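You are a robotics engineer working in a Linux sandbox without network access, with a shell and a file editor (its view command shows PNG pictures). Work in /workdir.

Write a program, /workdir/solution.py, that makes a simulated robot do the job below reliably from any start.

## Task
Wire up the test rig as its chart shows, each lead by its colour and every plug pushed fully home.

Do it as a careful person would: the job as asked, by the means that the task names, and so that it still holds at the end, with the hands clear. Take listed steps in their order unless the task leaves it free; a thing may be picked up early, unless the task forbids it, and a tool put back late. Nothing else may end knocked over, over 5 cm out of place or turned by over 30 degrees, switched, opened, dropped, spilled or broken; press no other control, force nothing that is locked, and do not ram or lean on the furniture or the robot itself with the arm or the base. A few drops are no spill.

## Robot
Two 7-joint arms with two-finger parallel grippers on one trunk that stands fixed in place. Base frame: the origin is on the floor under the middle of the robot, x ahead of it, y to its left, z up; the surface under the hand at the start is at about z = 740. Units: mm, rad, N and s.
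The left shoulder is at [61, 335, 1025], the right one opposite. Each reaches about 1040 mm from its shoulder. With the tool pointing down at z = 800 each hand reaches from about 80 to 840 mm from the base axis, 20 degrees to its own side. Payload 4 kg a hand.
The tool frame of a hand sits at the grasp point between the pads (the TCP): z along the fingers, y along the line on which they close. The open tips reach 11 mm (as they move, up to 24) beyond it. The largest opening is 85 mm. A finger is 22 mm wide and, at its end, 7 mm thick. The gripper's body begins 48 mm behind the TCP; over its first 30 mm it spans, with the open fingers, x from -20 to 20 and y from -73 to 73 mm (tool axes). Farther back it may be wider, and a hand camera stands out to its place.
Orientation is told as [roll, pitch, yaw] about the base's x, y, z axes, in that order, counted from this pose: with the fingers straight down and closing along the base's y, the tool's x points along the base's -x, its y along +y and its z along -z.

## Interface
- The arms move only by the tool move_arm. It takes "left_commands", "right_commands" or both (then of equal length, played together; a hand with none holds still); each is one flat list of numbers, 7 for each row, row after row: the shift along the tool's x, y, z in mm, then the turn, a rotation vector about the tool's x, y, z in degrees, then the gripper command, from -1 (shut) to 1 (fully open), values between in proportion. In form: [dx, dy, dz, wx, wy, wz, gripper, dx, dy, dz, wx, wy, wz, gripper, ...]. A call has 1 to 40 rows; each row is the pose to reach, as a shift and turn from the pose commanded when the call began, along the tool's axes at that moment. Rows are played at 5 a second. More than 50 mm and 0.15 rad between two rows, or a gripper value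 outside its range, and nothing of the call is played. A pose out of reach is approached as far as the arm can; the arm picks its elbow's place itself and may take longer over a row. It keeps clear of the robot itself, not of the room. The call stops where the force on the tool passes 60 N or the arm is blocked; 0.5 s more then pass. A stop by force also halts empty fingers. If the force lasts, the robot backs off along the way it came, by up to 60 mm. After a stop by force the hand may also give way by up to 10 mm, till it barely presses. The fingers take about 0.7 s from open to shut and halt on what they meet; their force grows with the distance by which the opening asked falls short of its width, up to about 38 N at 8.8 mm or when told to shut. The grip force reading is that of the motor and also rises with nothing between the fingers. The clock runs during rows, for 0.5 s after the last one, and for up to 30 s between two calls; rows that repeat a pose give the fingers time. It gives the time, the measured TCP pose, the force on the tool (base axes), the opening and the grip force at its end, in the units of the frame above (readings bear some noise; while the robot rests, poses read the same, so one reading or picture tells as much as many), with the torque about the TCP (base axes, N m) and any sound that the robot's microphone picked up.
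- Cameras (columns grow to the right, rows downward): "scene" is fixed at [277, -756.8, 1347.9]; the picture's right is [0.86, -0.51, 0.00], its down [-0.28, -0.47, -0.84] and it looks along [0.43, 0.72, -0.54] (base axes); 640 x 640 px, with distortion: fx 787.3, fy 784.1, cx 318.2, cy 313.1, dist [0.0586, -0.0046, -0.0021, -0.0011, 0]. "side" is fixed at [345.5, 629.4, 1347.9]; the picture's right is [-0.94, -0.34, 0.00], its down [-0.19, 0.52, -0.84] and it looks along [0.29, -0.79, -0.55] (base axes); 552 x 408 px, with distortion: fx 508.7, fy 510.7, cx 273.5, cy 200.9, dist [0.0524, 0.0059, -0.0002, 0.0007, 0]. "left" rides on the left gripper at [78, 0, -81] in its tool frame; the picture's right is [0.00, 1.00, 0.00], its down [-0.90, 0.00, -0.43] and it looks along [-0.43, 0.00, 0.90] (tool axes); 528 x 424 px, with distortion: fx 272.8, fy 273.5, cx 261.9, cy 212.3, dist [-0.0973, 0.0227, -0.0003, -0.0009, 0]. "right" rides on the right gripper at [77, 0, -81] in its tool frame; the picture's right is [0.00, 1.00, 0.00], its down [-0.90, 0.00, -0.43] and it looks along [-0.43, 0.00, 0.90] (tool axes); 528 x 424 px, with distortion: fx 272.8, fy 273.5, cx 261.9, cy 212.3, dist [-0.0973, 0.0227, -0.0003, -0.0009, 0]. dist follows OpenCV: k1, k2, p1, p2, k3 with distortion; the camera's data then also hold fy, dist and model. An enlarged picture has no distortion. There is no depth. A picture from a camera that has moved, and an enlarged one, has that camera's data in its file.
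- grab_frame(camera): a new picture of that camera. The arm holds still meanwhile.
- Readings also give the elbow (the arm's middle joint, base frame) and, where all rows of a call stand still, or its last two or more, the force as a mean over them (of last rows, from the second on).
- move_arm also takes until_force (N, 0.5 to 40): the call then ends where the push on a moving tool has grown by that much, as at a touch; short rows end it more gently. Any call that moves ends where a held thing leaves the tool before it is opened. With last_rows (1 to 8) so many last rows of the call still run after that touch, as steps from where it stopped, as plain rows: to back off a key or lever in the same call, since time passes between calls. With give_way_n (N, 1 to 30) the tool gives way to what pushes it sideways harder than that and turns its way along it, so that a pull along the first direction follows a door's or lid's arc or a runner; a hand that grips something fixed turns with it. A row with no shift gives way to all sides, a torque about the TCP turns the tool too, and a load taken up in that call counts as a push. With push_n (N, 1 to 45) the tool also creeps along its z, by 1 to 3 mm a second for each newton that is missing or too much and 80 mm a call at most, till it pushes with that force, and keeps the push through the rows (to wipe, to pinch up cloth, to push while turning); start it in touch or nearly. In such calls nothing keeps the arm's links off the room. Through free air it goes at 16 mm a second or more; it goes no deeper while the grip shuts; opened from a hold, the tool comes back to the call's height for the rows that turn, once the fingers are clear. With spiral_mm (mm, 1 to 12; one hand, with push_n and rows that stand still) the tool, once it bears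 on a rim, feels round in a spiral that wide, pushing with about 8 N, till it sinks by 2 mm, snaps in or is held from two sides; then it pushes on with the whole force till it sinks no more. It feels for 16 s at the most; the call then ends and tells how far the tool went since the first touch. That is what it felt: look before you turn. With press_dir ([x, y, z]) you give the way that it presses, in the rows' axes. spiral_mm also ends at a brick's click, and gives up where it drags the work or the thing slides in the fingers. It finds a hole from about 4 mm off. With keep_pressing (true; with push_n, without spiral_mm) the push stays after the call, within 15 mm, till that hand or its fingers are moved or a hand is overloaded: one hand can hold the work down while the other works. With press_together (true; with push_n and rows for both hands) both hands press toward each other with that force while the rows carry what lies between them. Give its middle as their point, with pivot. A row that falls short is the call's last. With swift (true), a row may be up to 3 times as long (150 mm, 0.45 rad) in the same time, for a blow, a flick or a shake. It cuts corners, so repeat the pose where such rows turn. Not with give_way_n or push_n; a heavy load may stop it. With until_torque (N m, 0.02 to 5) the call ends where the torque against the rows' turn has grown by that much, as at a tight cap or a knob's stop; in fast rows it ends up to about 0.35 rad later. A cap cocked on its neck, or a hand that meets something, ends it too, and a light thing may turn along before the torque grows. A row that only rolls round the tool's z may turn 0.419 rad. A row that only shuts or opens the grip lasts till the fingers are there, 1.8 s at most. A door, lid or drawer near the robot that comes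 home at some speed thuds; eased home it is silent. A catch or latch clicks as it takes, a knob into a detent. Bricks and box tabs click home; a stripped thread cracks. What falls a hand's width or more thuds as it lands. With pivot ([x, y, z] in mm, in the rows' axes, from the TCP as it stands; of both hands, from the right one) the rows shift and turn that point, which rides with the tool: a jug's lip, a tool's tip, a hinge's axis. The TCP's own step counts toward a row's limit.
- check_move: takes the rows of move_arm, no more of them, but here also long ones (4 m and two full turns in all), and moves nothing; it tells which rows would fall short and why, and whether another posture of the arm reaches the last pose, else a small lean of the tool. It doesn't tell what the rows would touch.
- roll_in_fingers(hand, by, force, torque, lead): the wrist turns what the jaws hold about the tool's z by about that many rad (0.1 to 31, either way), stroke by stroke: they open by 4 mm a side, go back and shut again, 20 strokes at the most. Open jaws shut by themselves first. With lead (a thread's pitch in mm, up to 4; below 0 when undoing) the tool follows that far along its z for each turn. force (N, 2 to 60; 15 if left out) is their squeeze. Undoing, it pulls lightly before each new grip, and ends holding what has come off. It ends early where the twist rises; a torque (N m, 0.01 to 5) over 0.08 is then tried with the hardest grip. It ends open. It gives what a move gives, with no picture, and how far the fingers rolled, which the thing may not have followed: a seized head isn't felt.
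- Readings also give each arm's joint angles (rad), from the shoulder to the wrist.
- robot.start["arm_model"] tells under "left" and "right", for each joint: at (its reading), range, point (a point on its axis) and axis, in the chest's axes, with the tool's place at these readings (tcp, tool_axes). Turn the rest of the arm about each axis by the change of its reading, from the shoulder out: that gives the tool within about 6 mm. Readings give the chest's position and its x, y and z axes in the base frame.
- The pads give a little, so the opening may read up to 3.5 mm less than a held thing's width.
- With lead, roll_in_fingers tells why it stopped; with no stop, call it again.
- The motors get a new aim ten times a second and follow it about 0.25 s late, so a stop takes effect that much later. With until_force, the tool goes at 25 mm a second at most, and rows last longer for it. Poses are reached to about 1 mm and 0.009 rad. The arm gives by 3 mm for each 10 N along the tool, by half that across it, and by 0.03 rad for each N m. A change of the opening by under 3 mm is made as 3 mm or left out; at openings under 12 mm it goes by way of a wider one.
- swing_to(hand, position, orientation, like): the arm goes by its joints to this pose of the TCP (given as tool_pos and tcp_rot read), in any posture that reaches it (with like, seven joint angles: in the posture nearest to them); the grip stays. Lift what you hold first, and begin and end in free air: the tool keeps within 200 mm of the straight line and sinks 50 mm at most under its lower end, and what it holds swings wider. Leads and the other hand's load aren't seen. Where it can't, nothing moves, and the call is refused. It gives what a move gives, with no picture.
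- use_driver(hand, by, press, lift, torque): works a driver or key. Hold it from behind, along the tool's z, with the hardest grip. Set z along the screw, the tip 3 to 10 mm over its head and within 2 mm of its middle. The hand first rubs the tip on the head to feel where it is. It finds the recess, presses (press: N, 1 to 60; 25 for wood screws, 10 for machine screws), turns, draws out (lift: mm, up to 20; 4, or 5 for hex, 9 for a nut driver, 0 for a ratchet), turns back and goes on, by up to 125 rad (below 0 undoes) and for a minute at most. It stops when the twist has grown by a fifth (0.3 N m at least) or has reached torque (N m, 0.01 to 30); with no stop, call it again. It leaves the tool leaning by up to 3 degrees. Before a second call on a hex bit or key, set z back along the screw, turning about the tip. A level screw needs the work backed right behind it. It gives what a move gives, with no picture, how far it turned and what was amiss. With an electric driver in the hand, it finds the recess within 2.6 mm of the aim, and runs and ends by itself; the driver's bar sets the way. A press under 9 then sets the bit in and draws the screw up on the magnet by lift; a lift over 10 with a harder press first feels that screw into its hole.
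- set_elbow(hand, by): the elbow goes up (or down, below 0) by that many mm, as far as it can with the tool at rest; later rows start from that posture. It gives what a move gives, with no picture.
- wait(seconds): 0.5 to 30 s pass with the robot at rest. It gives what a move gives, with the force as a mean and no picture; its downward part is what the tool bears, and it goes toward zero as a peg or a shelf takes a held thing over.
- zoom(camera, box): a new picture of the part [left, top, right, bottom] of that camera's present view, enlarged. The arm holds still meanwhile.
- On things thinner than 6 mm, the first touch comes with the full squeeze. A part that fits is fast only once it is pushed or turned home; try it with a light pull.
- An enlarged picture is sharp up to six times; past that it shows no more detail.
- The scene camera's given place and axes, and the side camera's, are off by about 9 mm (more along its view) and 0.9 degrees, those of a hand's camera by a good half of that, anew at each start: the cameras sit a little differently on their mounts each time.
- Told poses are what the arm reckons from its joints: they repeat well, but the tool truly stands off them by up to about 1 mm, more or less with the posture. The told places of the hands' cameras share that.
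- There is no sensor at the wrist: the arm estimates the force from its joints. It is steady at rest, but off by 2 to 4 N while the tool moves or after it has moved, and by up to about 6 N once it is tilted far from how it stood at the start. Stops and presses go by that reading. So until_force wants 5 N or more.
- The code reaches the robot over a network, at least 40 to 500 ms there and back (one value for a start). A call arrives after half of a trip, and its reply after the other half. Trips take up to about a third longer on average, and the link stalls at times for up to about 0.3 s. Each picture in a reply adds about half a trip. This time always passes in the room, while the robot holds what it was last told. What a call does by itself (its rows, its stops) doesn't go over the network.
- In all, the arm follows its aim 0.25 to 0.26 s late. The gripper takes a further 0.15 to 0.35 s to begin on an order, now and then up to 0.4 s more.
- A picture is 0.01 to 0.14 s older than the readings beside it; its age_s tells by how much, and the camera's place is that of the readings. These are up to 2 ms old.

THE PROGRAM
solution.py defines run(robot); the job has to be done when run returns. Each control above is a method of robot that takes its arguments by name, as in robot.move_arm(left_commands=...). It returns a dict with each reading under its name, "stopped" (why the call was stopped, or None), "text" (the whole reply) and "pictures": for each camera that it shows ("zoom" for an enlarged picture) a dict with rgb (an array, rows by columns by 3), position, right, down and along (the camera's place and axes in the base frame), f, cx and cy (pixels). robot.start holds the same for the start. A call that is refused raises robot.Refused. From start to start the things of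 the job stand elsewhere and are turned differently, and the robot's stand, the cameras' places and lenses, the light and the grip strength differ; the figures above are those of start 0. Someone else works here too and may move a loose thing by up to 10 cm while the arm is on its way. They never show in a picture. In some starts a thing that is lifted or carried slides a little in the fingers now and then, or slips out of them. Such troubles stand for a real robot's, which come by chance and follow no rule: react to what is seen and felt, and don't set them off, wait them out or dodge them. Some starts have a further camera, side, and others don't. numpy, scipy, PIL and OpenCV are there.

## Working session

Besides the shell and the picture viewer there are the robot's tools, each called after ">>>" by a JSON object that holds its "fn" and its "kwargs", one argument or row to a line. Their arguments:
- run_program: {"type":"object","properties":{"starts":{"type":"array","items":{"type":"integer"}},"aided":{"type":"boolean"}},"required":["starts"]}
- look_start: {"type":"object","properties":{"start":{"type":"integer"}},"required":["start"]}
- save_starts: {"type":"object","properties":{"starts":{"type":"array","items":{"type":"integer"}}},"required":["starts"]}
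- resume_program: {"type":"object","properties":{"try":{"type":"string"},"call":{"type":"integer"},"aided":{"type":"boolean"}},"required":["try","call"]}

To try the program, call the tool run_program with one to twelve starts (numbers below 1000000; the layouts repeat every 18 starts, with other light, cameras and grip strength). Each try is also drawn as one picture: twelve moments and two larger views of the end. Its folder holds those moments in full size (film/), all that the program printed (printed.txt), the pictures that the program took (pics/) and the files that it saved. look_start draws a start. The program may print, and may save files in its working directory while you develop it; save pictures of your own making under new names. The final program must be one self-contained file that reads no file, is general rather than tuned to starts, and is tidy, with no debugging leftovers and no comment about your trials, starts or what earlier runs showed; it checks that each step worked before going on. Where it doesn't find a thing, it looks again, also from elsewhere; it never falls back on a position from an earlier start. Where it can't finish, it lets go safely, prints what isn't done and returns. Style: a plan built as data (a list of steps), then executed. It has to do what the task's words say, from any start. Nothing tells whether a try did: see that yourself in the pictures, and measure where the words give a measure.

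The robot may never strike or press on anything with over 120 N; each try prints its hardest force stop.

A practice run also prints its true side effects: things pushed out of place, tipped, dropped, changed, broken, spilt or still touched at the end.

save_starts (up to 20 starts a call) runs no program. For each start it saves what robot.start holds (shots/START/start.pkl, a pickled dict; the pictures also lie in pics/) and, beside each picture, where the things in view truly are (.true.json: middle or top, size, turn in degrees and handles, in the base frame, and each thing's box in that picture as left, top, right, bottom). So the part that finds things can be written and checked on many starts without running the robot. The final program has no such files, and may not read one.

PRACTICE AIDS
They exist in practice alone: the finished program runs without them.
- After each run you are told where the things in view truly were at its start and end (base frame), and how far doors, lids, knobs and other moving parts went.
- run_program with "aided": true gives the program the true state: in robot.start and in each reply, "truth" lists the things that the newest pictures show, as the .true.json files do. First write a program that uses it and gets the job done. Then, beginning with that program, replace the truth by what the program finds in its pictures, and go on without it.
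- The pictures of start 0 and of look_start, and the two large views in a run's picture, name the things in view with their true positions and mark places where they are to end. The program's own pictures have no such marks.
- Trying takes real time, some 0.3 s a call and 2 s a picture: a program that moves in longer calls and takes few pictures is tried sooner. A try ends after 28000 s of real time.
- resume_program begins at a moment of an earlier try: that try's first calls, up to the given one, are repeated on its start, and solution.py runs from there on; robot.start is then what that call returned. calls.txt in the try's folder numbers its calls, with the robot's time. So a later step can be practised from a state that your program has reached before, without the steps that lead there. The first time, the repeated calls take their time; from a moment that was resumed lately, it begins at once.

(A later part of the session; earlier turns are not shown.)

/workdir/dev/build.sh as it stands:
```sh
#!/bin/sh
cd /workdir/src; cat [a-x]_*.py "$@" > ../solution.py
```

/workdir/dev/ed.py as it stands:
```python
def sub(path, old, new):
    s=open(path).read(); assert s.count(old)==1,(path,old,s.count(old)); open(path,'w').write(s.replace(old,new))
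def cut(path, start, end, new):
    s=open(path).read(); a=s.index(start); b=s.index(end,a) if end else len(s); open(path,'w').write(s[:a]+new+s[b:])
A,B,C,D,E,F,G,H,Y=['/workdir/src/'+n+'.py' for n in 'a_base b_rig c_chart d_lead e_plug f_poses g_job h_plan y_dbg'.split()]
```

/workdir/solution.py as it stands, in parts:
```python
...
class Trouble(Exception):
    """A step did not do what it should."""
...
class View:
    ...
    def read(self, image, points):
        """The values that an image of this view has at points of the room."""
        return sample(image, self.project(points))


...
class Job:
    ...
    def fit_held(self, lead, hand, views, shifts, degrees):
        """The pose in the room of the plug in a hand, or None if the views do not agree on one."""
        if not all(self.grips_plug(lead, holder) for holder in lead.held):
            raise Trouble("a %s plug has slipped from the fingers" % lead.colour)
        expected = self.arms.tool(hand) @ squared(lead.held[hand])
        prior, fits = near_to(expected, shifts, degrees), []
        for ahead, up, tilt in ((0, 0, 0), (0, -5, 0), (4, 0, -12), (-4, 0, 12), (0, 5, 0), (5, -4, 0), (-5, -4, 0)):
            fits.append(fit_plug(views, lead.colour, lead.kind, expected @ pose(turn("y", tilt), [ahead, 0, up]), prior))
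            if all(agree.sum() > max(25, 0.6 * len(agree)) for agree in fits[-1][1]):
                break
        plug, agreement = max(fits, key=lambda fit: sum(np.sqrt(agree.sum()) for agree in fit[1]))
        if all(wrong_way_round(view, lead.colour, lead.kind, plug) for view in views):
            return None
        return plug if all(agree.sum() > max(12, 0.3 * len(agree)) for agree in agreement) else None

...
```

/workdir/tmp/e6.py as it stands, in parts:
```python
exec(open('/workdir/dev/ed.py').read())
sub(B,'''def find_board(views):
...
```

View /workdir/runs/049_start3065/film.png

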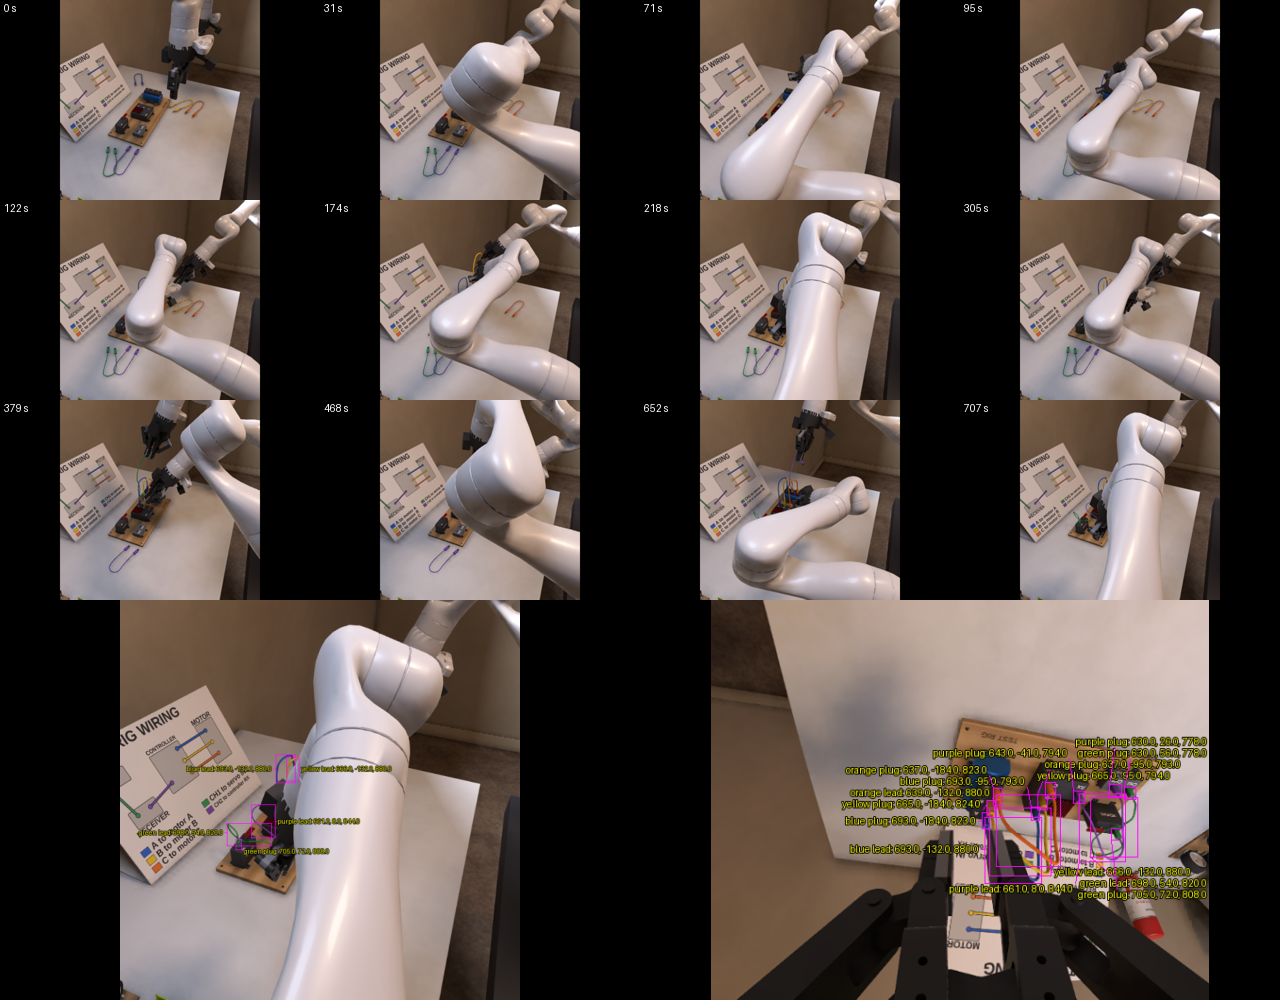

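>>> {"fn": "run_program", "kwargs": {
  "starts": [3004,3005,3006,3007,3008,3009,3010,3012,3014,3015,3016,3017]
}}

```text
start 3004: the program ran to its end; ended at 516 s after 436 calls; force stops 0; side effects: none; picture: runs/050_start3004/film.png
truly, at the start (base frame, mm): blue lead middle [726.0, -289.0, 743.0]; blue plug middle [676.0, -229.0, 745.0], turned 24.0 degrees; blue plug middle [715.0, -212.0, 745.0], turned 24.0 degrees; yellow lead middle [588.0, -308.0, 743.0]; yellow plug middle [596.0, -230.0, 745.0], turned -22.0 degrees; yellow plug middle [635.0, -246.0, 745.0], turned -22.0 degrees; orange lead middle [552.0, -245.0, 743.0]; orange plug middle [521.0, -178.0, 745.0], turned 17.0 degrees; orange plug middle [561.0, -165.0, 745.0], turned 17.0 degrees; green lead middle [779.0, 229.0, 742.0]; green plug middle [759.0, 158.0, 743.0], turned 1.0 degrees; green plug middle [801.0, 158.0, 743.0], turned 1.0 degrees; purple lead middle [574.0, 367.0, 742.0]; purple plug middle [587.0, 294.0, 743.0], turned 26.0 degrees; purple plug middle [625.0, 312.0, 743.0], turned 26.0 degrees; wiring chart middle [879.0, -100.0, 873.0], turned -86.0 degrees
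truly, at the end (base frame, mm): blue lead middle [644.0, -31.0, 880.0]; blue plug middle [643.0, -84.0, 824.0], turned 18.0 degrees; blue plug middle [643.0, 5.0, 794.0], turned 59.0 degrees; yellow lead middle [616.0, -32.0, 880.0]; yellow plug middle [615.0, -84.0, 824.0], turned 7.0 degrees; yellow plug middle [615.0, 5.0, 794.0], turned 58.0 degrees; orange lead middle [579.0, -37.0, 879.0]; orange plug middle [587.0, -84.0, 824.0], turned 16.0 degrees; orange plug middle [587.0, 5.0, 793.0], turned 58.0 degrees; green lead middle [628.0, 140.0, 850.0]; green plug middle [655.0, 172.0, 808.0], turned -90.0 degrees; green plug middle [580.0, 156.0, 778.0], turned -91.0 degrees; purple lead middle [612.0, 106.0, 845.0]; purple plug middle [580.0, 126.0, 778.0], turned -88.0 degrees; purple plug middle [593.0, 59.0, 794.0], turned -91.0 degrees; car wheel middle [690.0, 521.0, 774.0], turned -90.0 degrees
blue: motor A to controller A
yellow: motor B to controller B
orange: motor C to controller C
purple: controller RX to receiver CH2
green: receiver CH1 to servo IN
done: all leads are plugged in as the chart shows

start 3005: the program ran to its end; ended at 511 s after 425 calls; force stops 0; side effects: none; picture: runs/050_start3005/film.png
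truly, at the start (base frame, mm): blue lead middle [721.0, -294.0, 743.0]; blue plug middle [694.0, -221.0, 745.0], turned 5.0 degrees; blue plug middle [735.0, -217.0, 745.0], turned 5.0 degrees; yellow lead middle [579.0, -260.0, 743.0]; yellow plug middle [588.0, -182.0, 745.0], turned -22.0 degrees; yellow plug middle [627.0, -198.0, 745.0], turned -22.0 degrees; orange lead middle [417.0, -235.0, 743.0]; orange plug middle [443.0, -161.0, 745.0], turned -35.0 degrees; orange plug middle [478.0, -185.0, 745.0], turned -35.0 degrees; green lead middle [637.0, 304.0, 742.0]; green plug middle [614.0, 234.0, 743.0], turned -1.0 degrees; green plug middle [656.0, 233.0, 743.0], turned -1.0 degrees; purple lead middle [512.0, 327.0, 742.0]; purple plug middle [510.0, 253.0, 743.0], turned 14.0 degrees; purple plug middle [551.0, 264.0, 743.0], turned 14.0 degrees; motor heatsink middle [510.0, 550.0, 749.0], turned -90.0 degrees
truly, at the end (base frame, mm): blue lead middle [645.0, -31.0, 880.0]; blue plug middle [643.0, -84.0, 824.0], turned 17.0 degrees; blue plug middle [643.0, 5.0, 794.0], turned 57.0 degrees; yellow lead middle [618.0, -32.0, 881.0]; yellow plug middle [615.0, -84.0, 823.0], turned 37.0 degrees; yellow plug middle [615.0, 5.0, 794.0], turned 78.0 degrees; orange lead middle [586.0, -31.0, 880.0]; orange plug middle [587.0, -84.0, 824.0], turned 9.0 degrees; orange plug middle [587.0, 5.0, 794.0], turned 58.0 degrees; green lead middle [628.0, 140.0, 849.0]; green plug middle [655.0, 172.0, 808.0], turned -91.0 degrees; green plug middle [580.0, 156.0, 778.0], turned -90.0 degrees; purple lead middle [613.0, 107.0, 844.0]; purple plug middle [580.0, 126.0, 778.0], turned -88.0 degrees; purple plug middle [593.0, 59.0, 794.0], turned -89.0 degrees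; car wheel middle [690.0, 521.0, 774.0], turned -90.0 degrees
blue: motor A to controller A
yellow: motor B to controller B
orange: motor C to controller C
purple: controller RX to receiver CH2
green: receiver CH1 to servo IN
done: all leads are plugged in as the chart shows

start 3006: the program ran to its end; ended at 504 s after 430 calls; force stops 0; side effects: none; picture: runs/050_start3006/film.png
truly, at the start (base frame, mm): blue lead middle [808.0, -359.0, 743.0]; blue plug middle [824.0, -283.0, 745.0], turned -27.0 degrees; blue plug middle [862.0, -302.0, 745.0], turned -27.0 degrees; yellow lead middle [668.0, -389.0, 743.0]; yellow plug middle [677.0, -311.0, 745.0], turned -22.0 degrees; yellow plug middle [716.0, -326.0, 745.0], turned -22.0 degrees; orange lead middle [471.0, -233.0, 743.0]; orange plug middle [481.0, -156.0, 745.0], turned -23.0 degrees; orange plug middle [519.0, -172.0, 745.0], turned -23.0 degrees; green lead middle [711.0, 235.0, 742.0]; green plug middle [672.0, 171.0, 743.0], turned -14.0 degrees; green plug middle [713.0, 161.0, 743.0], turned -14.0 degrees; purple lead middle [468.0, 144.0, 742.0]; purple plug middle [488.0, 73.0, 743.0], turned 32.0 degrees; purple plug middle [523.0, 95.0, 743.0], turned 32.0 degrees; motor heatsink middle [560.0, 450.0, 749.0], turned -90.0 degrees
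truly, at the end (base frame, mm): blue lead middle [695.0, -131.0, 880.0]; blue plug middle [693.0, -184.0, 823.0], turned 17.0 degrees; blue plug middle [693.0, -95.0, 793.0], turned 59.0 degrees; yellow lead middle [669.0, -131.0, 880.0]; yellow plug middle [665.0, -184.0, 823.0], turned 9.0 degrees; yellow plug middle [665.0, -95.0, 793.0], turned 54.0 degrees; orange lead middle [639.0, -132.0, 880.0]; orange plug middle [637.0, -184.0, 823.0], turned 4.0 degrees; orange plug middle [637.0, -95.0, 793.0], turned 54.0 degrees; green lead middle [676.0, 40.0, 851.0]; green plug middle [705.0, 72.0, 808.0], turned -91.0 degrees; green plug middle [630.0, 56.0, 778.0], turned -90.0 degrees; purple lead middle [661.0, 6.0, 846.0]; purple plug middle [630.0, 27.0, 778.0], turned -90.0 degrees; purple plug middle [643.0, -41.0, 794.0], turned -89.0 degrees; motor heatsink middle [560.0, 450.0, 749.0], turned -90.0 degrees
blue: motor A to controller A
yellow: motor B to controller B
orange: motor C to controller C
purple: controller RX to receiver CH2
green: receiver CH1 to servo IN
setback: stopped in row 5 (left hand): the held thing left the tool; the commanded pose is now the measured one
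done: all leads are plugged in as the chart shows

start 3007: the program ran to its end; ended at 532 s after 450 calls; force stops 0; side effects: none; picture: runs/050_start3007/film.png
truly, at the start (base frame, mm): blue lead middle [829.0, -321.0, 743.0]; blue plug middle [787.0, -255.0, 745.0], turned 17.0 degrees; blue plug middle [827.0, -243.0, 745.0], turned 17.0 degrees; yellow lead middle [716.0, -294.0, 743.0]; yellow plug middle [689.0, -220.0, 745.0], turned 5.0 degrees; yellow plug middle [731.0, -217.0, 745.0], turned 5.0 degrees; orange lead middle [598.0, -225.0, 743.0]; orange plug middle [572.0, -151.0, 745.0], turned 4.0 degrees; orange plug middle [614.0, -148.0, 745.0], turned 4.0 degrees; green lead middle [720.0, 282.0, 742.0]; green plug middle [723.0, 208.0, 743.0], turned 20.0 degrees; green plug middle [763.0, 222.0, 743.0], turned 20.0 degrees; purple lead middle [526.0, 162.0, 742.0]; purple plug middle [535.0, 89.0, 743.0], turned 23.0 degrees; purple plug middle [574.0, 105.0, 743.0], turned 23.0 degrees
truly, at the end (base frame, mm): blue lead middle [744.0, -81.0, 880.0]; blue plug middle [743.0, -134.0, 823.0], turned 7.0 degrees; blue plug middle [743.0, -45.0, 794.0], turned 56.0 degrees; yellow lead middle [716.0, -81.0, 880.0]; yellow plug middle [715.0, -133.0, 824.0], turned 10.0 degrees; yellow plug middle [715.0, -45.0, 794.0], turned 58.0 degrees; orange lead middle [688.0, -81.0, 880.0]; orange plug middle [687.0, -134.0, 824.0], turned 9.0 degrees; orange plug middle [687.0, -45.0, 794.0], turned 59.0 degrees; green lead middle [725.0, 91.0, 851.0]; green plug middle [755.0, 122.0, 808.0], turned -90.0 degrees; green plug middle [680.0, 106.0, 778.0], turned -89.0 degrees; purple lead middle [710.0, 57.0,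 846.0]; purple plug middle [680.0, 76.0, 778.0], turned -91.0 degrees; purple plug middle [693.0, 9.0, 794.0], turned -90.0 degrees; motor heatsink middle [610.0, 500.0, 749.0], turned -90.0 degrees
blue: motor A to controller A
yellow: motor B to controller B
orange: motor C to controller C
purple: controller RX to receiver CH2
green: receiver CH1 to servo IN
done: all leads are plugged in as the chart shows

start 3008: the program ran to its end; ended at 491 s after 452 calls; force stops 0; side effects: none; picture: runs/050_start3008/film.png
truly, at the start (base frame, mm): blue lead middle [874.0, -287.0, 743.0]; blue plug middle [854.0, -211.0, 745.0], turned 0.0 degrees; blue plug middle [896.0, -211.0, 745.0], turned 0.0 degrees; yellow lead middle [650.0, -352.0, 743.0]; yellow plug middle [632.0, -276.0, 745.0], turned -3.0 degrees; yellow plug middle [674.0, -278.0, 745.0], turned -2.0 degrees; orange lead middle [522.0, -208.0, 743.0]; orange plug middle [504.0, -132.0, 745.0], turned -2.0 degrees; orange plug middle [546.0, -133.0, 745.0], turned -2.0 degrees; green lead middle [714.0, 264.0, 742.0]; green plug middle [697.0, 192.0, 743.0], turned 3.0 degrees; green plug middle [739.0, 194.0, 743.0], turned 3.0 degrees; purple lead middle [523.0, 163.0, 742.0]; purple plug middle [464.0, 118.0, 743.0], turned -37.0 degrees; purple plug middle [498.0, 93.0, 743.0], turned -37.0 degrees
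truly, at the end (base frame, mm): blue lead middle [696.0, -81.0, 880.0]; blue plug middle [693.0, -134.0, 824.0], turned 17.0 degrees; blue plug middle [693.0, -45.0, 794.0], turned 58.0 degrees; yellow lead middle [667.0, -81.0, 880.0]; yellow plug middle [665.0, -134.0, 823.0], turned 17.0 degrees; yellow plug middle [665.0, -45.0, 794.0], turned 56.0 degrees; orange lead middle [639.0, -80.0, 880.0]; orange plug middle [637.0, -133.0, 824.0], turned 9.0 degrees; orange plug middle [637.0, -44.0, 794.0], turned 57.0 degrees; green lead middle [675.0, 92.0, 852.0]; green plug middle [705.0, 122.0, 808.0], turned -90.0 degrees; green plug middle [630.0, 106.0, 778.0], turned -88.0 degrees; purple lead middle [660.0, 57.0, 847.0]; purple plug middle [630.0, 76.0, 778.0], turned -90.0 degrees; purple plug middle [643.0, 9.0, 794.0], turned -91.0 degrees; motor heatsink middle [560.0, 500.0, 749.0], turned -90.0 degrees
blue: motor A to controller A
yellow: motor B to controller B
orange: motor C to controller C
purple: controller RX to receiver CH2
green: receiver CH1 to servo IN
done: all leads are plugged in as the chart shows

start 3009: the program ran to its end; ended at 509 s after 428 calls; force stops 0; side effects: none; picture: runs/050_start3009/film.png
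truly, at the start (base frame, mm): blue lead middle [786.0, -311.0, 743.0]; blue plug middle [809.0, -236.0, 745.0], turned -33.0 degrees; blue plug middle [844.0, -259.0, 745.0], turned -33.0 degrees; yellow lead middle [690.0, -301.0, 743.0]; yellow plug middle [662.0, -228.0, 745.0], turned 5.0 degrees; yellow plug middle [704.0, -224.0, 745.0], turned 5.0 degrees; orange lead middle [567.0, -316.0, 743.0]; orange plug middle [542.0, -241.0, 745.0], turned 3.0 degrees; orange plug middle [584.0, -239.0, 745.0], turned 3.0 degrees; green lead middle [688.0, 296.0, 742.0]; green plug middle [694.0, 222.0, 743.0], turned 22.0 degrees; green plug middle [733.0, 237.0, 743.0], turned 22.0 degrees; purple lead middle [564.0, 303.0, 742.0]; purple plug middle [548.0, 231.0, 743.0], turned 4.0 degrees; purple plug middle [590.0, 234.0, 743.0], turned 4.0 degrees
truly, at the end (base frame, mm): blue lead middle [695.0, -81.0, 880.0]; blue plug middle [693.0, -134.0, 824.0], turned 19.0 degrees; blue plug middle [693.0, -45.0, 794.0], turned 59.0 degrees; yellow lead middle [667.0, -81.0, 880.0]; yellow plug middle [665.0, -133.0, 824.0], turned 10.0 degrees; yellow plug middle [665.0, -45.0, 794.0], turned 59.0 degrees; orange lead middle [638.0, -81.0, 880.0]; orange plug middle [637.0, -133.0, 824.0], turned 10.0 degrees; orange plug middle [637.0, -45.0, 794.0], turned 60.0 degrees; green lead middle [674.0, 89.0, 850.0]; green plug middle [705.0, 122.0, 808.0], turned -90.0 degrees; green plug middle [630.0, 106.0, 778.0], turned -89.0 degrees; purple lead middle [662.0, 57.0, 846.0]; purple plug middle [630.0, 77.0, 778.0], turned -90.0 degrees; purple plug middle [643.0, 9.0, 794.0], turned -91.0 degrees; motor heatsink middle [560.0, 500.0, 749.0], turned -90.0 degrees
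blue: motor A to controller A
yellow: motor B to controller B
orange: motor C to controller C
purple: controller RX to receiver CH2
green: receiver CH1 to servo IN
done: all leads are plugged in as the chart shows

start 3010: the program ran to its end; ended at 545 s after 426 calls; force stops 0; side effects: none; picture: runs/050_start3010/film.png
truly, at the start (base frame, mm): blue lead middle [796.0, -353.0, 743.0]; blue plug middle [761.0, -284.0, 745.0], turned 11.0 degrees; blue plug middle [802.0, -275.0, 745.0], turned 12.0 degrees; yellow lead middle [662.0, -299.0, 743.0]; yellow plug middle [643.0, -223.0, 745.0], turned -1.0 degrees; yellow plug middle [685.0, -224.0, 745.0], turned -1.0 degrees; orange lead middle [481.0, -280.0, 743.0]; orange plug middle [511.0, -207.0, 745.0], turned -38.0 degrees; orange plug middle [544.0, -233.0, 745.0], turned -38.0 degrees; green lead middle [713.0, 288.0, 742.0]; green plug middle [696.0, 216.0, 743.0], turned 3.0 degrees; green plug middle [737.0, 219.0, 743.0], turned 3.0 degrees; purple lead middle [523.0, 283.0, 742.0]; purple plug middle [521.0, 209.0, 743.0], turned 15.0 degrees; purple plug middle [562.0, 220.0, 743.0], turned 15.0 degrees; wiring chart middle [863.0, 37.0, 873.0], turned -88.0 degrees
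truly, at the end (base frame, mm): blue lead middle [694.0, -81.0, 880.0]; blue plug middle [693.0, -134.0, 823.0], turned 17.0 degrees; blue plug middle [693.0, -45.0, 794.0], turned 58.0 degrees; yellow lead middle [665.0, -81.0, 880.0]; yellow plug middle [665.0, -134.0, 824.0], turned 6.0 degrees; yellow plug middle [665.0, -45.0, 793.0], turned 57.0 degrees; orange lead middle [638.0, -82.0, 880.0]; orange plug middle [637.0, -134.0, 824.0], turned 6.0 degrees; orange plug middle [637.0, -45.0, 793.0], turned 55.0 degrees; green lead middle [675.0, 93.0, 853.0]; green plug middle [705.0, 123.0, 808.0], turned -90.0 degrees; green plug middle [630.0, 106.0, 778.0], turned -89.0 degrees; purple lead middle [658.0, 57.0, 847.0]; purple plug middle [630.0, 76.0, 778.0], turned -90.0 degrees; purple plug middle [643.0, 9.0, 794.0], turned -90.0 degrees; motor heatsink middle [560.0, 500.0, 749.0], turned -90.0 degrees
blue: motor A to controller A
yellow: motor B to controller B
orange: motor C to controller C
purple: controller RX to receiver CH2
green: receiver CH1 to servo IN
done: all leads are plugged in as the chart shows

start 3012: the program ran to its end; ended at 613 s after 430 calls; force stops 0; side effects: none; picture: runs/050_start3012/film.png
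truly, at the start (base frame, mm): blue lead middle [769.0, -263.0, 743.0]; blue plug middle [757.0, -186.0, 745.0], turned -6.0 degrees; blue plug middle [799.0, -191.0, 745.0], turned -6.0 degrees; yellow lead middle [628.0, -254.0, 743.0]; yellow plug middle [640.0, -177.0, 745.0], turned -24.0 degrees; yellow plug middle [679.0, -194.0, 745.0], turned -24.0 degrees; orange lead middle [564.0, -244.0, 743.0]; orange plug middle [560.0, -165.0, 745.0], turned -12.0 degrees; orange plug middle [601.0, -174.0, 745.0], turned -12.0 degrees; green lead middle [695.0, 313.0, 742.0]; green plug middle [691.0, 239.0, 743.0], turned 13.0 degrees; green plug middle [732.0, 249.0, 743.0], turned 13.0 degrees; purple lead middle [527.0, 262.0, 742.0]; purple plug middle [514.0, 189.0, 743.0], turned 6.0 degrees; purple plug middle [556.0, 193.0, 743.0], turned 6.0 degrees; motor heatsink middle [560.0, 550.0, 749.0], turned -90.0 degrees
truly, at the end (base frame, mm): blue lead middle [694.0, -31.0, 880.0]; blue plug middle [693.0, -84.0, 823.0], turned 17.0 degrees; blue plug middle [693.0, 5.0, 794.0], turned 53.0 degrees; yellow lead middle [667.0, -32.0, 880.0]; yellow plug middle [665.0, -84.0, 823.0], turned 17.0 degrees; yellow plug middle [665.0, 5.0, 794.0], turned 58.0 degrees; orange lead middle [639.0, -31.0, 880.0]; orange plug middle [637.0, -84.0, 823.0], turned 8.0 degrees; orange plug middle [637.0, 5.0, 794.0], turned 55.0 degrees; green lead middle [675.0, 140.0, 851.0]; green plug middle [705.0, 172.0, 808.0], turned -90.0 degrees; green plug middle [630.0, 156.0, 778.0], turned -90.0 degrees; purple lead middle [661.0, 107.0, 846.0]; purple plug middle [630.0, 127.0, 778.0], turned -89.0 degrees; purple plug middle [643.0, 59.0, 794.0], turned -90.0 degrees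; motor heatsink middle [560.0, 550.0, 749.0], turned -90.0 degrees
blue: motor A to controller A
yellow: motor B to controller B
orange: motor C to controller C
purple: controller RX to receiver CH2
green: receiver CH1 to servo IN
done: all leads are plugged in as the chart shows

start 3014: the program ran to its end; ended at 471 s after 427 calls; force stops 0; side effects: none; picture: runs/050_start3014/film.png
truly, at the start (base frame, mm): blue lead middle [773.0, -252.0, 743.0]; blue plug middle [776.0, -174.0, 745.0], turned -17.0 degrees; blue plug middle [816.0, -187.0, 745.0], turned -17.0 degrees; yellow lead middle [585.0, -266.0, 743.0]; yellow plug middle [567.0, -190.0, 745.0], turned -2.0 degrees; yellow plug middle [609.0, -192.0, 745.0], turned -2.0 degrees; orange lead middle [432.0, -184.0, 743.0]; orange plug middle [430.0, -106.0, 745.0], turned -14.0 degrees; orange plug middle [471.0, -116.0, 745.0], turned -14.0 degrees; green lead middle [653.0, 335.0, 742.0]; green plug middle [632.0, 264.0, 743.0], turned 0.0 degrees; green plug middle [674.0, 265.0, 743.0], turned 0.0 degrees; purple lead middle [464.0, 287.0, 742.0]; purple plug middle [429.0, 222.0, 743.0], turned -12.0 degrees; purple plug middle [470.0, 213.0, 743.0], turned -12.0 degrees
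truly, at the end (base frame, mm): blue lead middle [645.0, -32.0, 880.0]; blue plug middle [643.0, -84.0, 823.0], turned 19.0 degrees; blue plug middle [643.0, 5.0, 794.0], turned 56.0 degrees; yellow lead middle [615.0, -32.0, 880.0]; yellow plug middle [615.0, -84.0, 823.0], turned 17.0 degrees; yellow plug middle [615.0, 5.0, 793.0], turned 58.0 degrees; orange lead middle [590.0, -32.0, 880.0]; orange plug middle [587.0, -84.0, 824.0], turned 14.0 degrees; orange plug middle [587.0, 5.0, 793.0], turned 53.0 degrees; green lead middle [628.0, 140.0, 850.0]; green plug middle [655.0, 172.0, 808.0], turned -90.0 degrees; green plug middle [580.0, 156.0, 778.0], turned -89.0 degrees; purple lead middle [612.0, 107.0, 844.0]; purple plug middle [580.0, 126.0, 778.0], turned -90.0 degrees; purple plug middle [593.0, 59.0, 794.0], turned -90.0 degrees; motor heatsink middle [510.0, 550.0, 749.0], turned -90.0 degrees
blue: motor A to controller A
yellow: motor B to controller B
orange: motor C to controller C
purple: controller RX to receiver CH2
green: receiver CH1 to servo IN
done: all leads are plugged in as the chart shows

start 3015: the program ran to its end; ended at 610 s after 470 calls; force stops 0; side effects: none; picture: runs/050_start3015/film.png
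truly, at the start (base frame, mm): blue lead middle [718.0, -366.0, 743.0]; blue plug middle [726.0, -288.0, 745.0], turned -21.0 degrees; blue plug middle [765.0, -303.0, 745.0], turned -21.0 degrees; yellow lead middle [630.0, -346.0, 743.0]; yellow plug middle [629.0, -268.0, 745.0], turned -15.0 degrees; yellow plug middle [670.0, -279.0, 745.0], turned -15.0 degrees; orange lead middle [502.0, -293.0, 743.0]; orange plug middle [497.0, -214.0, 745.0], turned -12.0 degrees; orange plug middle [539.0, -223.0, 745.0], turned -12.0 degrees; green lead middle [737.0, 298.0, 742.0]; green plug middle [735.0, 224.0, 743.0], turned 15.0 degrees; green plug middle [775.0, 234.0, 743.0], turned 15.0 degrees; purple lead middle [513.0, 203.0, 742.0]; purple plug middle [530.0, 131.0, 743.0], turned 29.0 degrees; purple plug middle [567.0, 151.0, 743.0], turned 29.0 degrees
truly, at the end (base frame, mm): blue lead middle [694.0, -81.0, 880.0]; blue plug middle [693.0, -134.0, 823.0], turned 16.0 degrees; blue plug middle [693.0, -45.0, 793.0], turned 57.0 degrees; yellow lead middle [665.0, -82.0, 880.0]; yellow plug middle [665.0, -134.0, 823.0], turned 10.0 degrees; yellow plug middle [665.0, -45.0, 794.0], turned 64.0 degrees; orange lead middle [637.0, -82.0, 880.0]; orange plug middle [637.0, -134.0, 823.0], turned 6.0 degrees; orange plug middle [637.0, -45.0, 793.0], turned 53.0 degrees; green lead middle [674.0, 91.0, 851.0]; green plug middle [705.0, 123.0, 808.0], turned -89.0 degrees; green plug middle [630.0, 106.0, 778.0], turned -90.0 degrees; purple lead middle [660.0, 57.0, 846.0]; purple plug middle [630.0, 77.0, 778.0], turned -90.0 degrees; purple plug middle [643.0, 9.0, 794.0], turned -92.0 degrees; motor heatsink middle [560.0, 500.0, 749.0], turned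 -90.0 degrees
blue: motor A to controller A
yellow: motor B to controller B
orange: motor C to controller C
purple: controller RX to receiver CH2
green: receiver CH1 to servo IN
setback: the right hand fell short of its aim
setback: a orange plug has slipped from the fingers
done: all leads are plugged in as the chart shows

start 3016: the program ran to its end; ended at 578 s after 461 calls; force stops 0; side effects: none; picture: runs/050_start3016/film.png
truly, at the start (base frame, mm): blue lead middle [771.0, -268.0, 743.0]; blue plug middle [793.0, -193.0, 745.0], turned -32.0 degrees; blue plug middle [829.0, -215.0, 745.0], turned -32.0 degrees; yellow lead middle [627.0, -291.0, 743.0]; yellow plug middle [657.0, -218.0, 745.0], turned -38.0 degrees; yellow plug middle [690.0, -244.0, 745.0], turned -38.0 degrees; orange lead middle [529.0, -167.0, 743.0]; orange plug middle [471.0, -115.0, 745.0], turned 32.0 degrees; orange plug middle [506.0, -92.0, 745.0], turned 32.0 degrees; green lead middle [659.0, 289.0, 742.0]; green plug middle [687.0, 221.0, 743.0], turned 39.0 degrees; green plug middle [719.0, 247.0, 743.0], turned 39.0 degrees; purple lead middle [524.0, 201.0, 742.0]; purple plug middle [527.0, 127.0, 743.0], turned 18.0 degrees; purple plug middle [566.0, 140.0, 743.0], turned 18.0 degrees
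truly, at the end (base frame, mm): blue lead middle [694.0, -31.0, 880.0]; blue plug middle [693.0, -84.0, 823.0], turned 17.0 degrees; blue plug middle [693.0, 5.0, 794.0], turned 54.0 degrees; yellow lead middle [668.0, -32.0, 880.0]; yellow plug middle [665.0, -84.0, 824.0], turned 15.0 degrees; yellow plug middle [665.0, 5.0, 794.0], turned 52.0 degrees; orange lead middle [637.0, -31.0, 880.0]; orange plug middle [637.0, -84.0, 824.0], turned 8.0 degrees; orange plug middle [637.0, 5.0, 794.0], turned 57.0 degrees; green lead middle [676.0, 143.0, 852.0]; green plug middle [705.0, 172.0, 808.0], turned -90.0 degrees; green plug middle [630.0, 156.0, 778.0], turned -89.0 degrees; purple lead middle [659.0, 107.0, 846.0]; purple plug middle [630.0, 126.0, 778.0], turned -89.0 degrees; purple plug middle [643.0, 59.0, 794.0], turned -90.0 degrees; motor heatsink middle [560.0, 550.0, 749.0], turned -90.0 degrees
blue: motor A to controller A
yellow: motor B to controller B
orange: motor C to controller C
purple: controller RX to receiver CH2
green: receiver CH1 to servo IN
setback: stopped in row 7 (left hand): the held thing left the tool; the commanded pose is now the measured one
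setback: stopped in row 7 (left hand): the held thing left the tool; the commanded pose is now the measured one
done: all leads are plugged in as the chart shows

start 3017: the program ran to its end; ended at 485 s after 450 calls; force stops 0; side effects: none; picture: runs/050_start3017/film.png
truly, at the start (base frame, mm): blue lead middle [857.0, -343.0, 743.0]; blue plug middle [800.0, -290.0, 745.0], turned 32.0 degrees; blue plug middle [835.0, -268.0, 745.0], turned 32.0 degrees; yellow lead middle [734.0, -408.0, 743.0]; yellow plug middle [704.0, -336.0, 745.0], turned 7.0 degrees; yellow plug middle [745.0, -331.0, 745.0], turned 8.0 degrees; orange lead middle [512.0, -333.0, 743.0]; orange plug middle [483.0, -260.0, 745.0], turned 6.0 degrees; orange plug middle [524.0, -256.0, 745.0], turned 6.0 degrees; green lead middle [749.0, 248.0, 742.0]; green plug middle [743.0, 174.0, 743.0], turned 12.0 degrees; green plug middle [784.0, 183.0, 743.0], turned 12.0 degrees; purple lead middle [596.0, 192.0, 742.0]; purple plug middle [622.0, 123.0, 743.0], turned 36.0 degrees; purple plug middle [655.0, 147.0, 743.0], turned 36.0 degrees
truly, at the end (base frame, mm): blue lead middle [743.0, -131.0, 880.0]; blue plug middle [743.0, -183.0, 824.0], turned 9.0 degrees; blue plug middle [743.0, -95.0, 794.0], turned 57.0 degrees; yellow lead middle [715.0, -131.0, 880.0]; yellow plug middle [715.0, -183.0, 824.0], turned 9.0 degrees; yellow plug middle [715.0, -95.0, 793.0], turned 56.0 degrees; orange lead middle [689.0, -131.0, 880.0]; orange plug middle [687.0, -184.0, 824.0], turned 10.0 degrees; orange plug middle [687.0, -95.0, 794.0], turned 61.0 degrees; green lead middle [725.0, 43.0, 853.0]; green plug middle [755.0, 73.0, 808.0], turned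 -90.0 degrees; green plug middle [680.0, 56.0, 778.0], turned -89.0 degrees; purple lead middle [708.0, 6.0, 847.0]; purple plug middle [680.0, 26.0, 778.0], turned -90.0 degrees; purple plug middle [693.0, -41.0, 794.0], turned -90.0 degrees; motor heatsink middle [610.0, 450.0, 749.0], turned -90.0 degrees
blue: motor A to controller A
yellow: motor B to controller B
orange: motor C to controller C
purple: controller RX to receiver CH2
green: receiver CH1 to servo IN
done: all leads are plugged in as the chart shows
```

```bash
cd /workdir && ls runs/050_start3015 | head && ls runs/050_start3015/pics | wc -l && head -c 1500 runs/050_start3015/calls.txt && grep -n -i -E "short|stopp|left the tool|thud" runs/050_start3015/calls.txt | cut -c1-250 | head -20
```

```text
calls.txt
film
film.png
pics
printed.txt
solution.py
214
1 3.0 s set_elbow
2 4.9 s set_elbow
3 6.7 s move_arm
4 6.9 s grab_frame
5 7.3 s grab_frame
6 9.5 s move_arm
7 9.8 s zoom
8 10.2 s zoom
9 12.9 s move_arm
10 13.2 s zoom
11 13.6 s zoom
12 16.7 s move_arm
13 16.9 s zoom
14 17.3 s zoom
15 19.5 s move_arm
16 19.8 s zoom
17 20.1 s zoom
18 23.2 s move_arm
19 23.4 s grab_frame
20 23.8 s grab_frame
21 27.5 s move_arm
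22 27.8 s zoom
23 28.3 s check_move
24 31.5 s move_arm
25 31.7 s zoom
26 33.0 s move_arm
27 35.7 s move_arm
28 36.9 s move_arm
29 39.2 s move_arm
30 42.0 s move_arm
31 43.8 s move_arm
32 46.9 s move_arm
33 48.0 s move_arm
34 48.3 s zoom
35 49.1 s check_move
36 50.5 s move_arm
37 50.8 s zoom
38 51.3 s check_move
39 53.3 s move_arm
40 55.2 s move_arm
41 57.0 s move_arm
42 58.3 s move_arm
43 61.4 s move_arm
44 62.5 s move_arm
45 62.8 s zoom
46 63.6 s check_move
47 64.9 s move_arm
48 65.2 s zoom
49 65.7 s check_move
50 67.7 s move_arm
51 69.6 s move_arm
52 71.2 s move_arm
53 71.4 s zoom
54 71.8 s zoom
55 72.3 s zoom
56 72.7 s zoom
57 75.0 s move_arm
58 75.2 s zoom
59 76.9 s move_arm
60 78.3 s move_arm
61 78.5 s zoom
62 78.9 s zoom
63 80.3 s move_arm
64 81.5 s move_arm
65 82.7 s move_arm
66 83.8 s move_arm
67 85.0 s move_arm
68 86.0 s move_arm
69 86.9 s move_arm
70 87.9 s move_arm
71 88.9 s move_arm
72 89.8 s move_arm
73 90.8 s move_arm
74 91.8 s move_arm
75 92.7 s move_arm
76 93.6 s move_arm
77 94.8 s move_arm
78 96.6 s move_arm
79 99.3 s move_arm
80 100.6 s move_arm
81 100.9 s check_move
82 102.5 s move_arm
83 104.0 s move_a
```

View /workdir/runs/050_start3015/film.png

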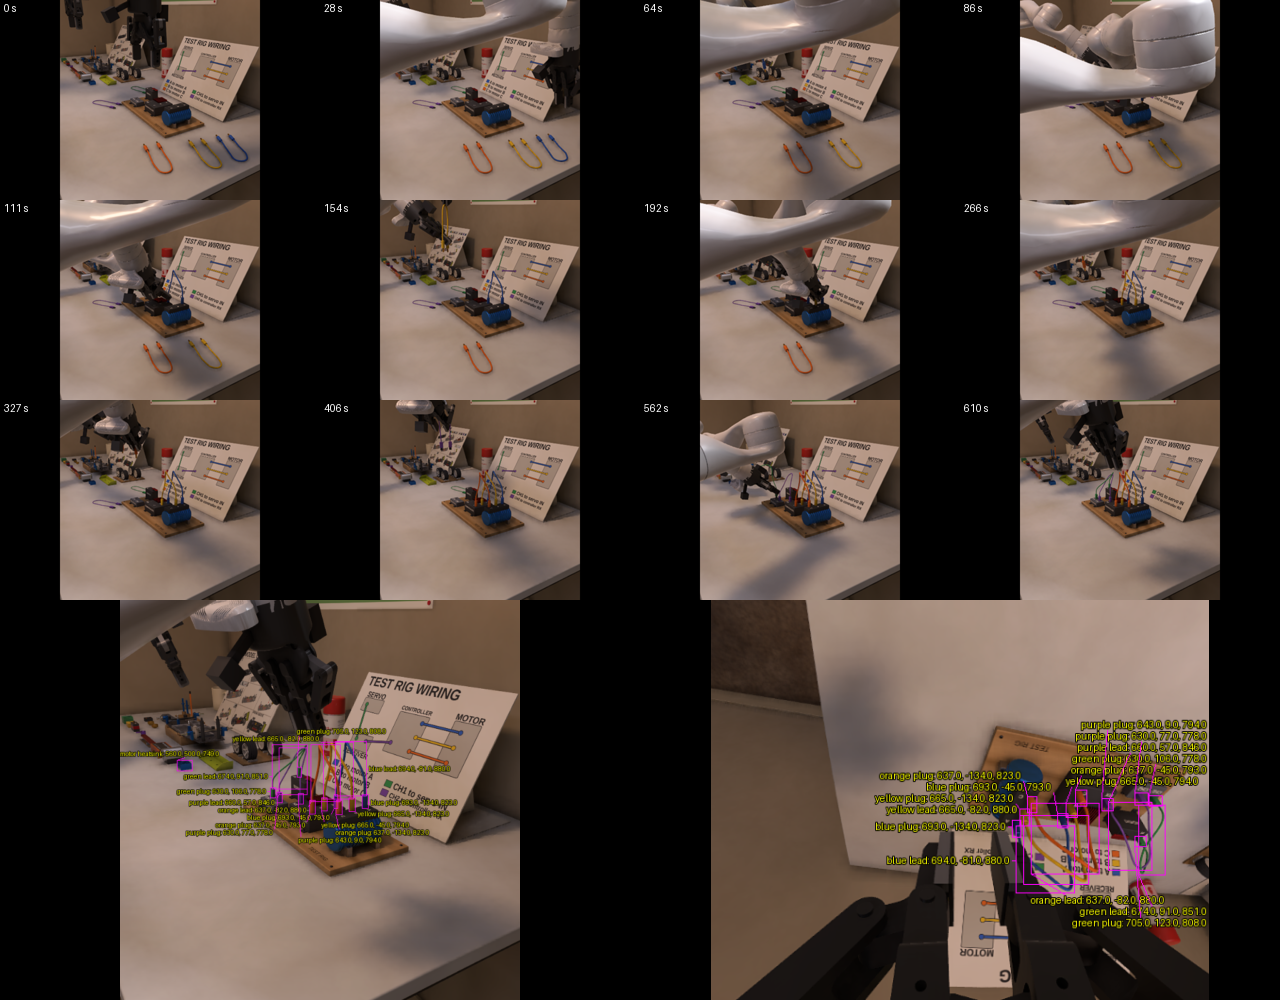

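```bash
cd /workdir && python3 - <<'E'
exec(open('/workdir/dev/ed.py').read())
sub(G,'raise Trouble("a %s plug has slipped from the fingers" % lead.colour)','raise Trouble("a plug of the %s lead has slipped from the fingers" % lead.colour)')
E
sh dev/build.sh y_dbg.py && grep -n "has slipped" solution.py; du -sh runs; df -h /workdir | tail -1
```

```text
1519:            raise Trouble("a plug of the %s lead has slipped from the fingers" % lead.colour)
16G	runs
/dev/vda        252G   19G   64G  23% /
```

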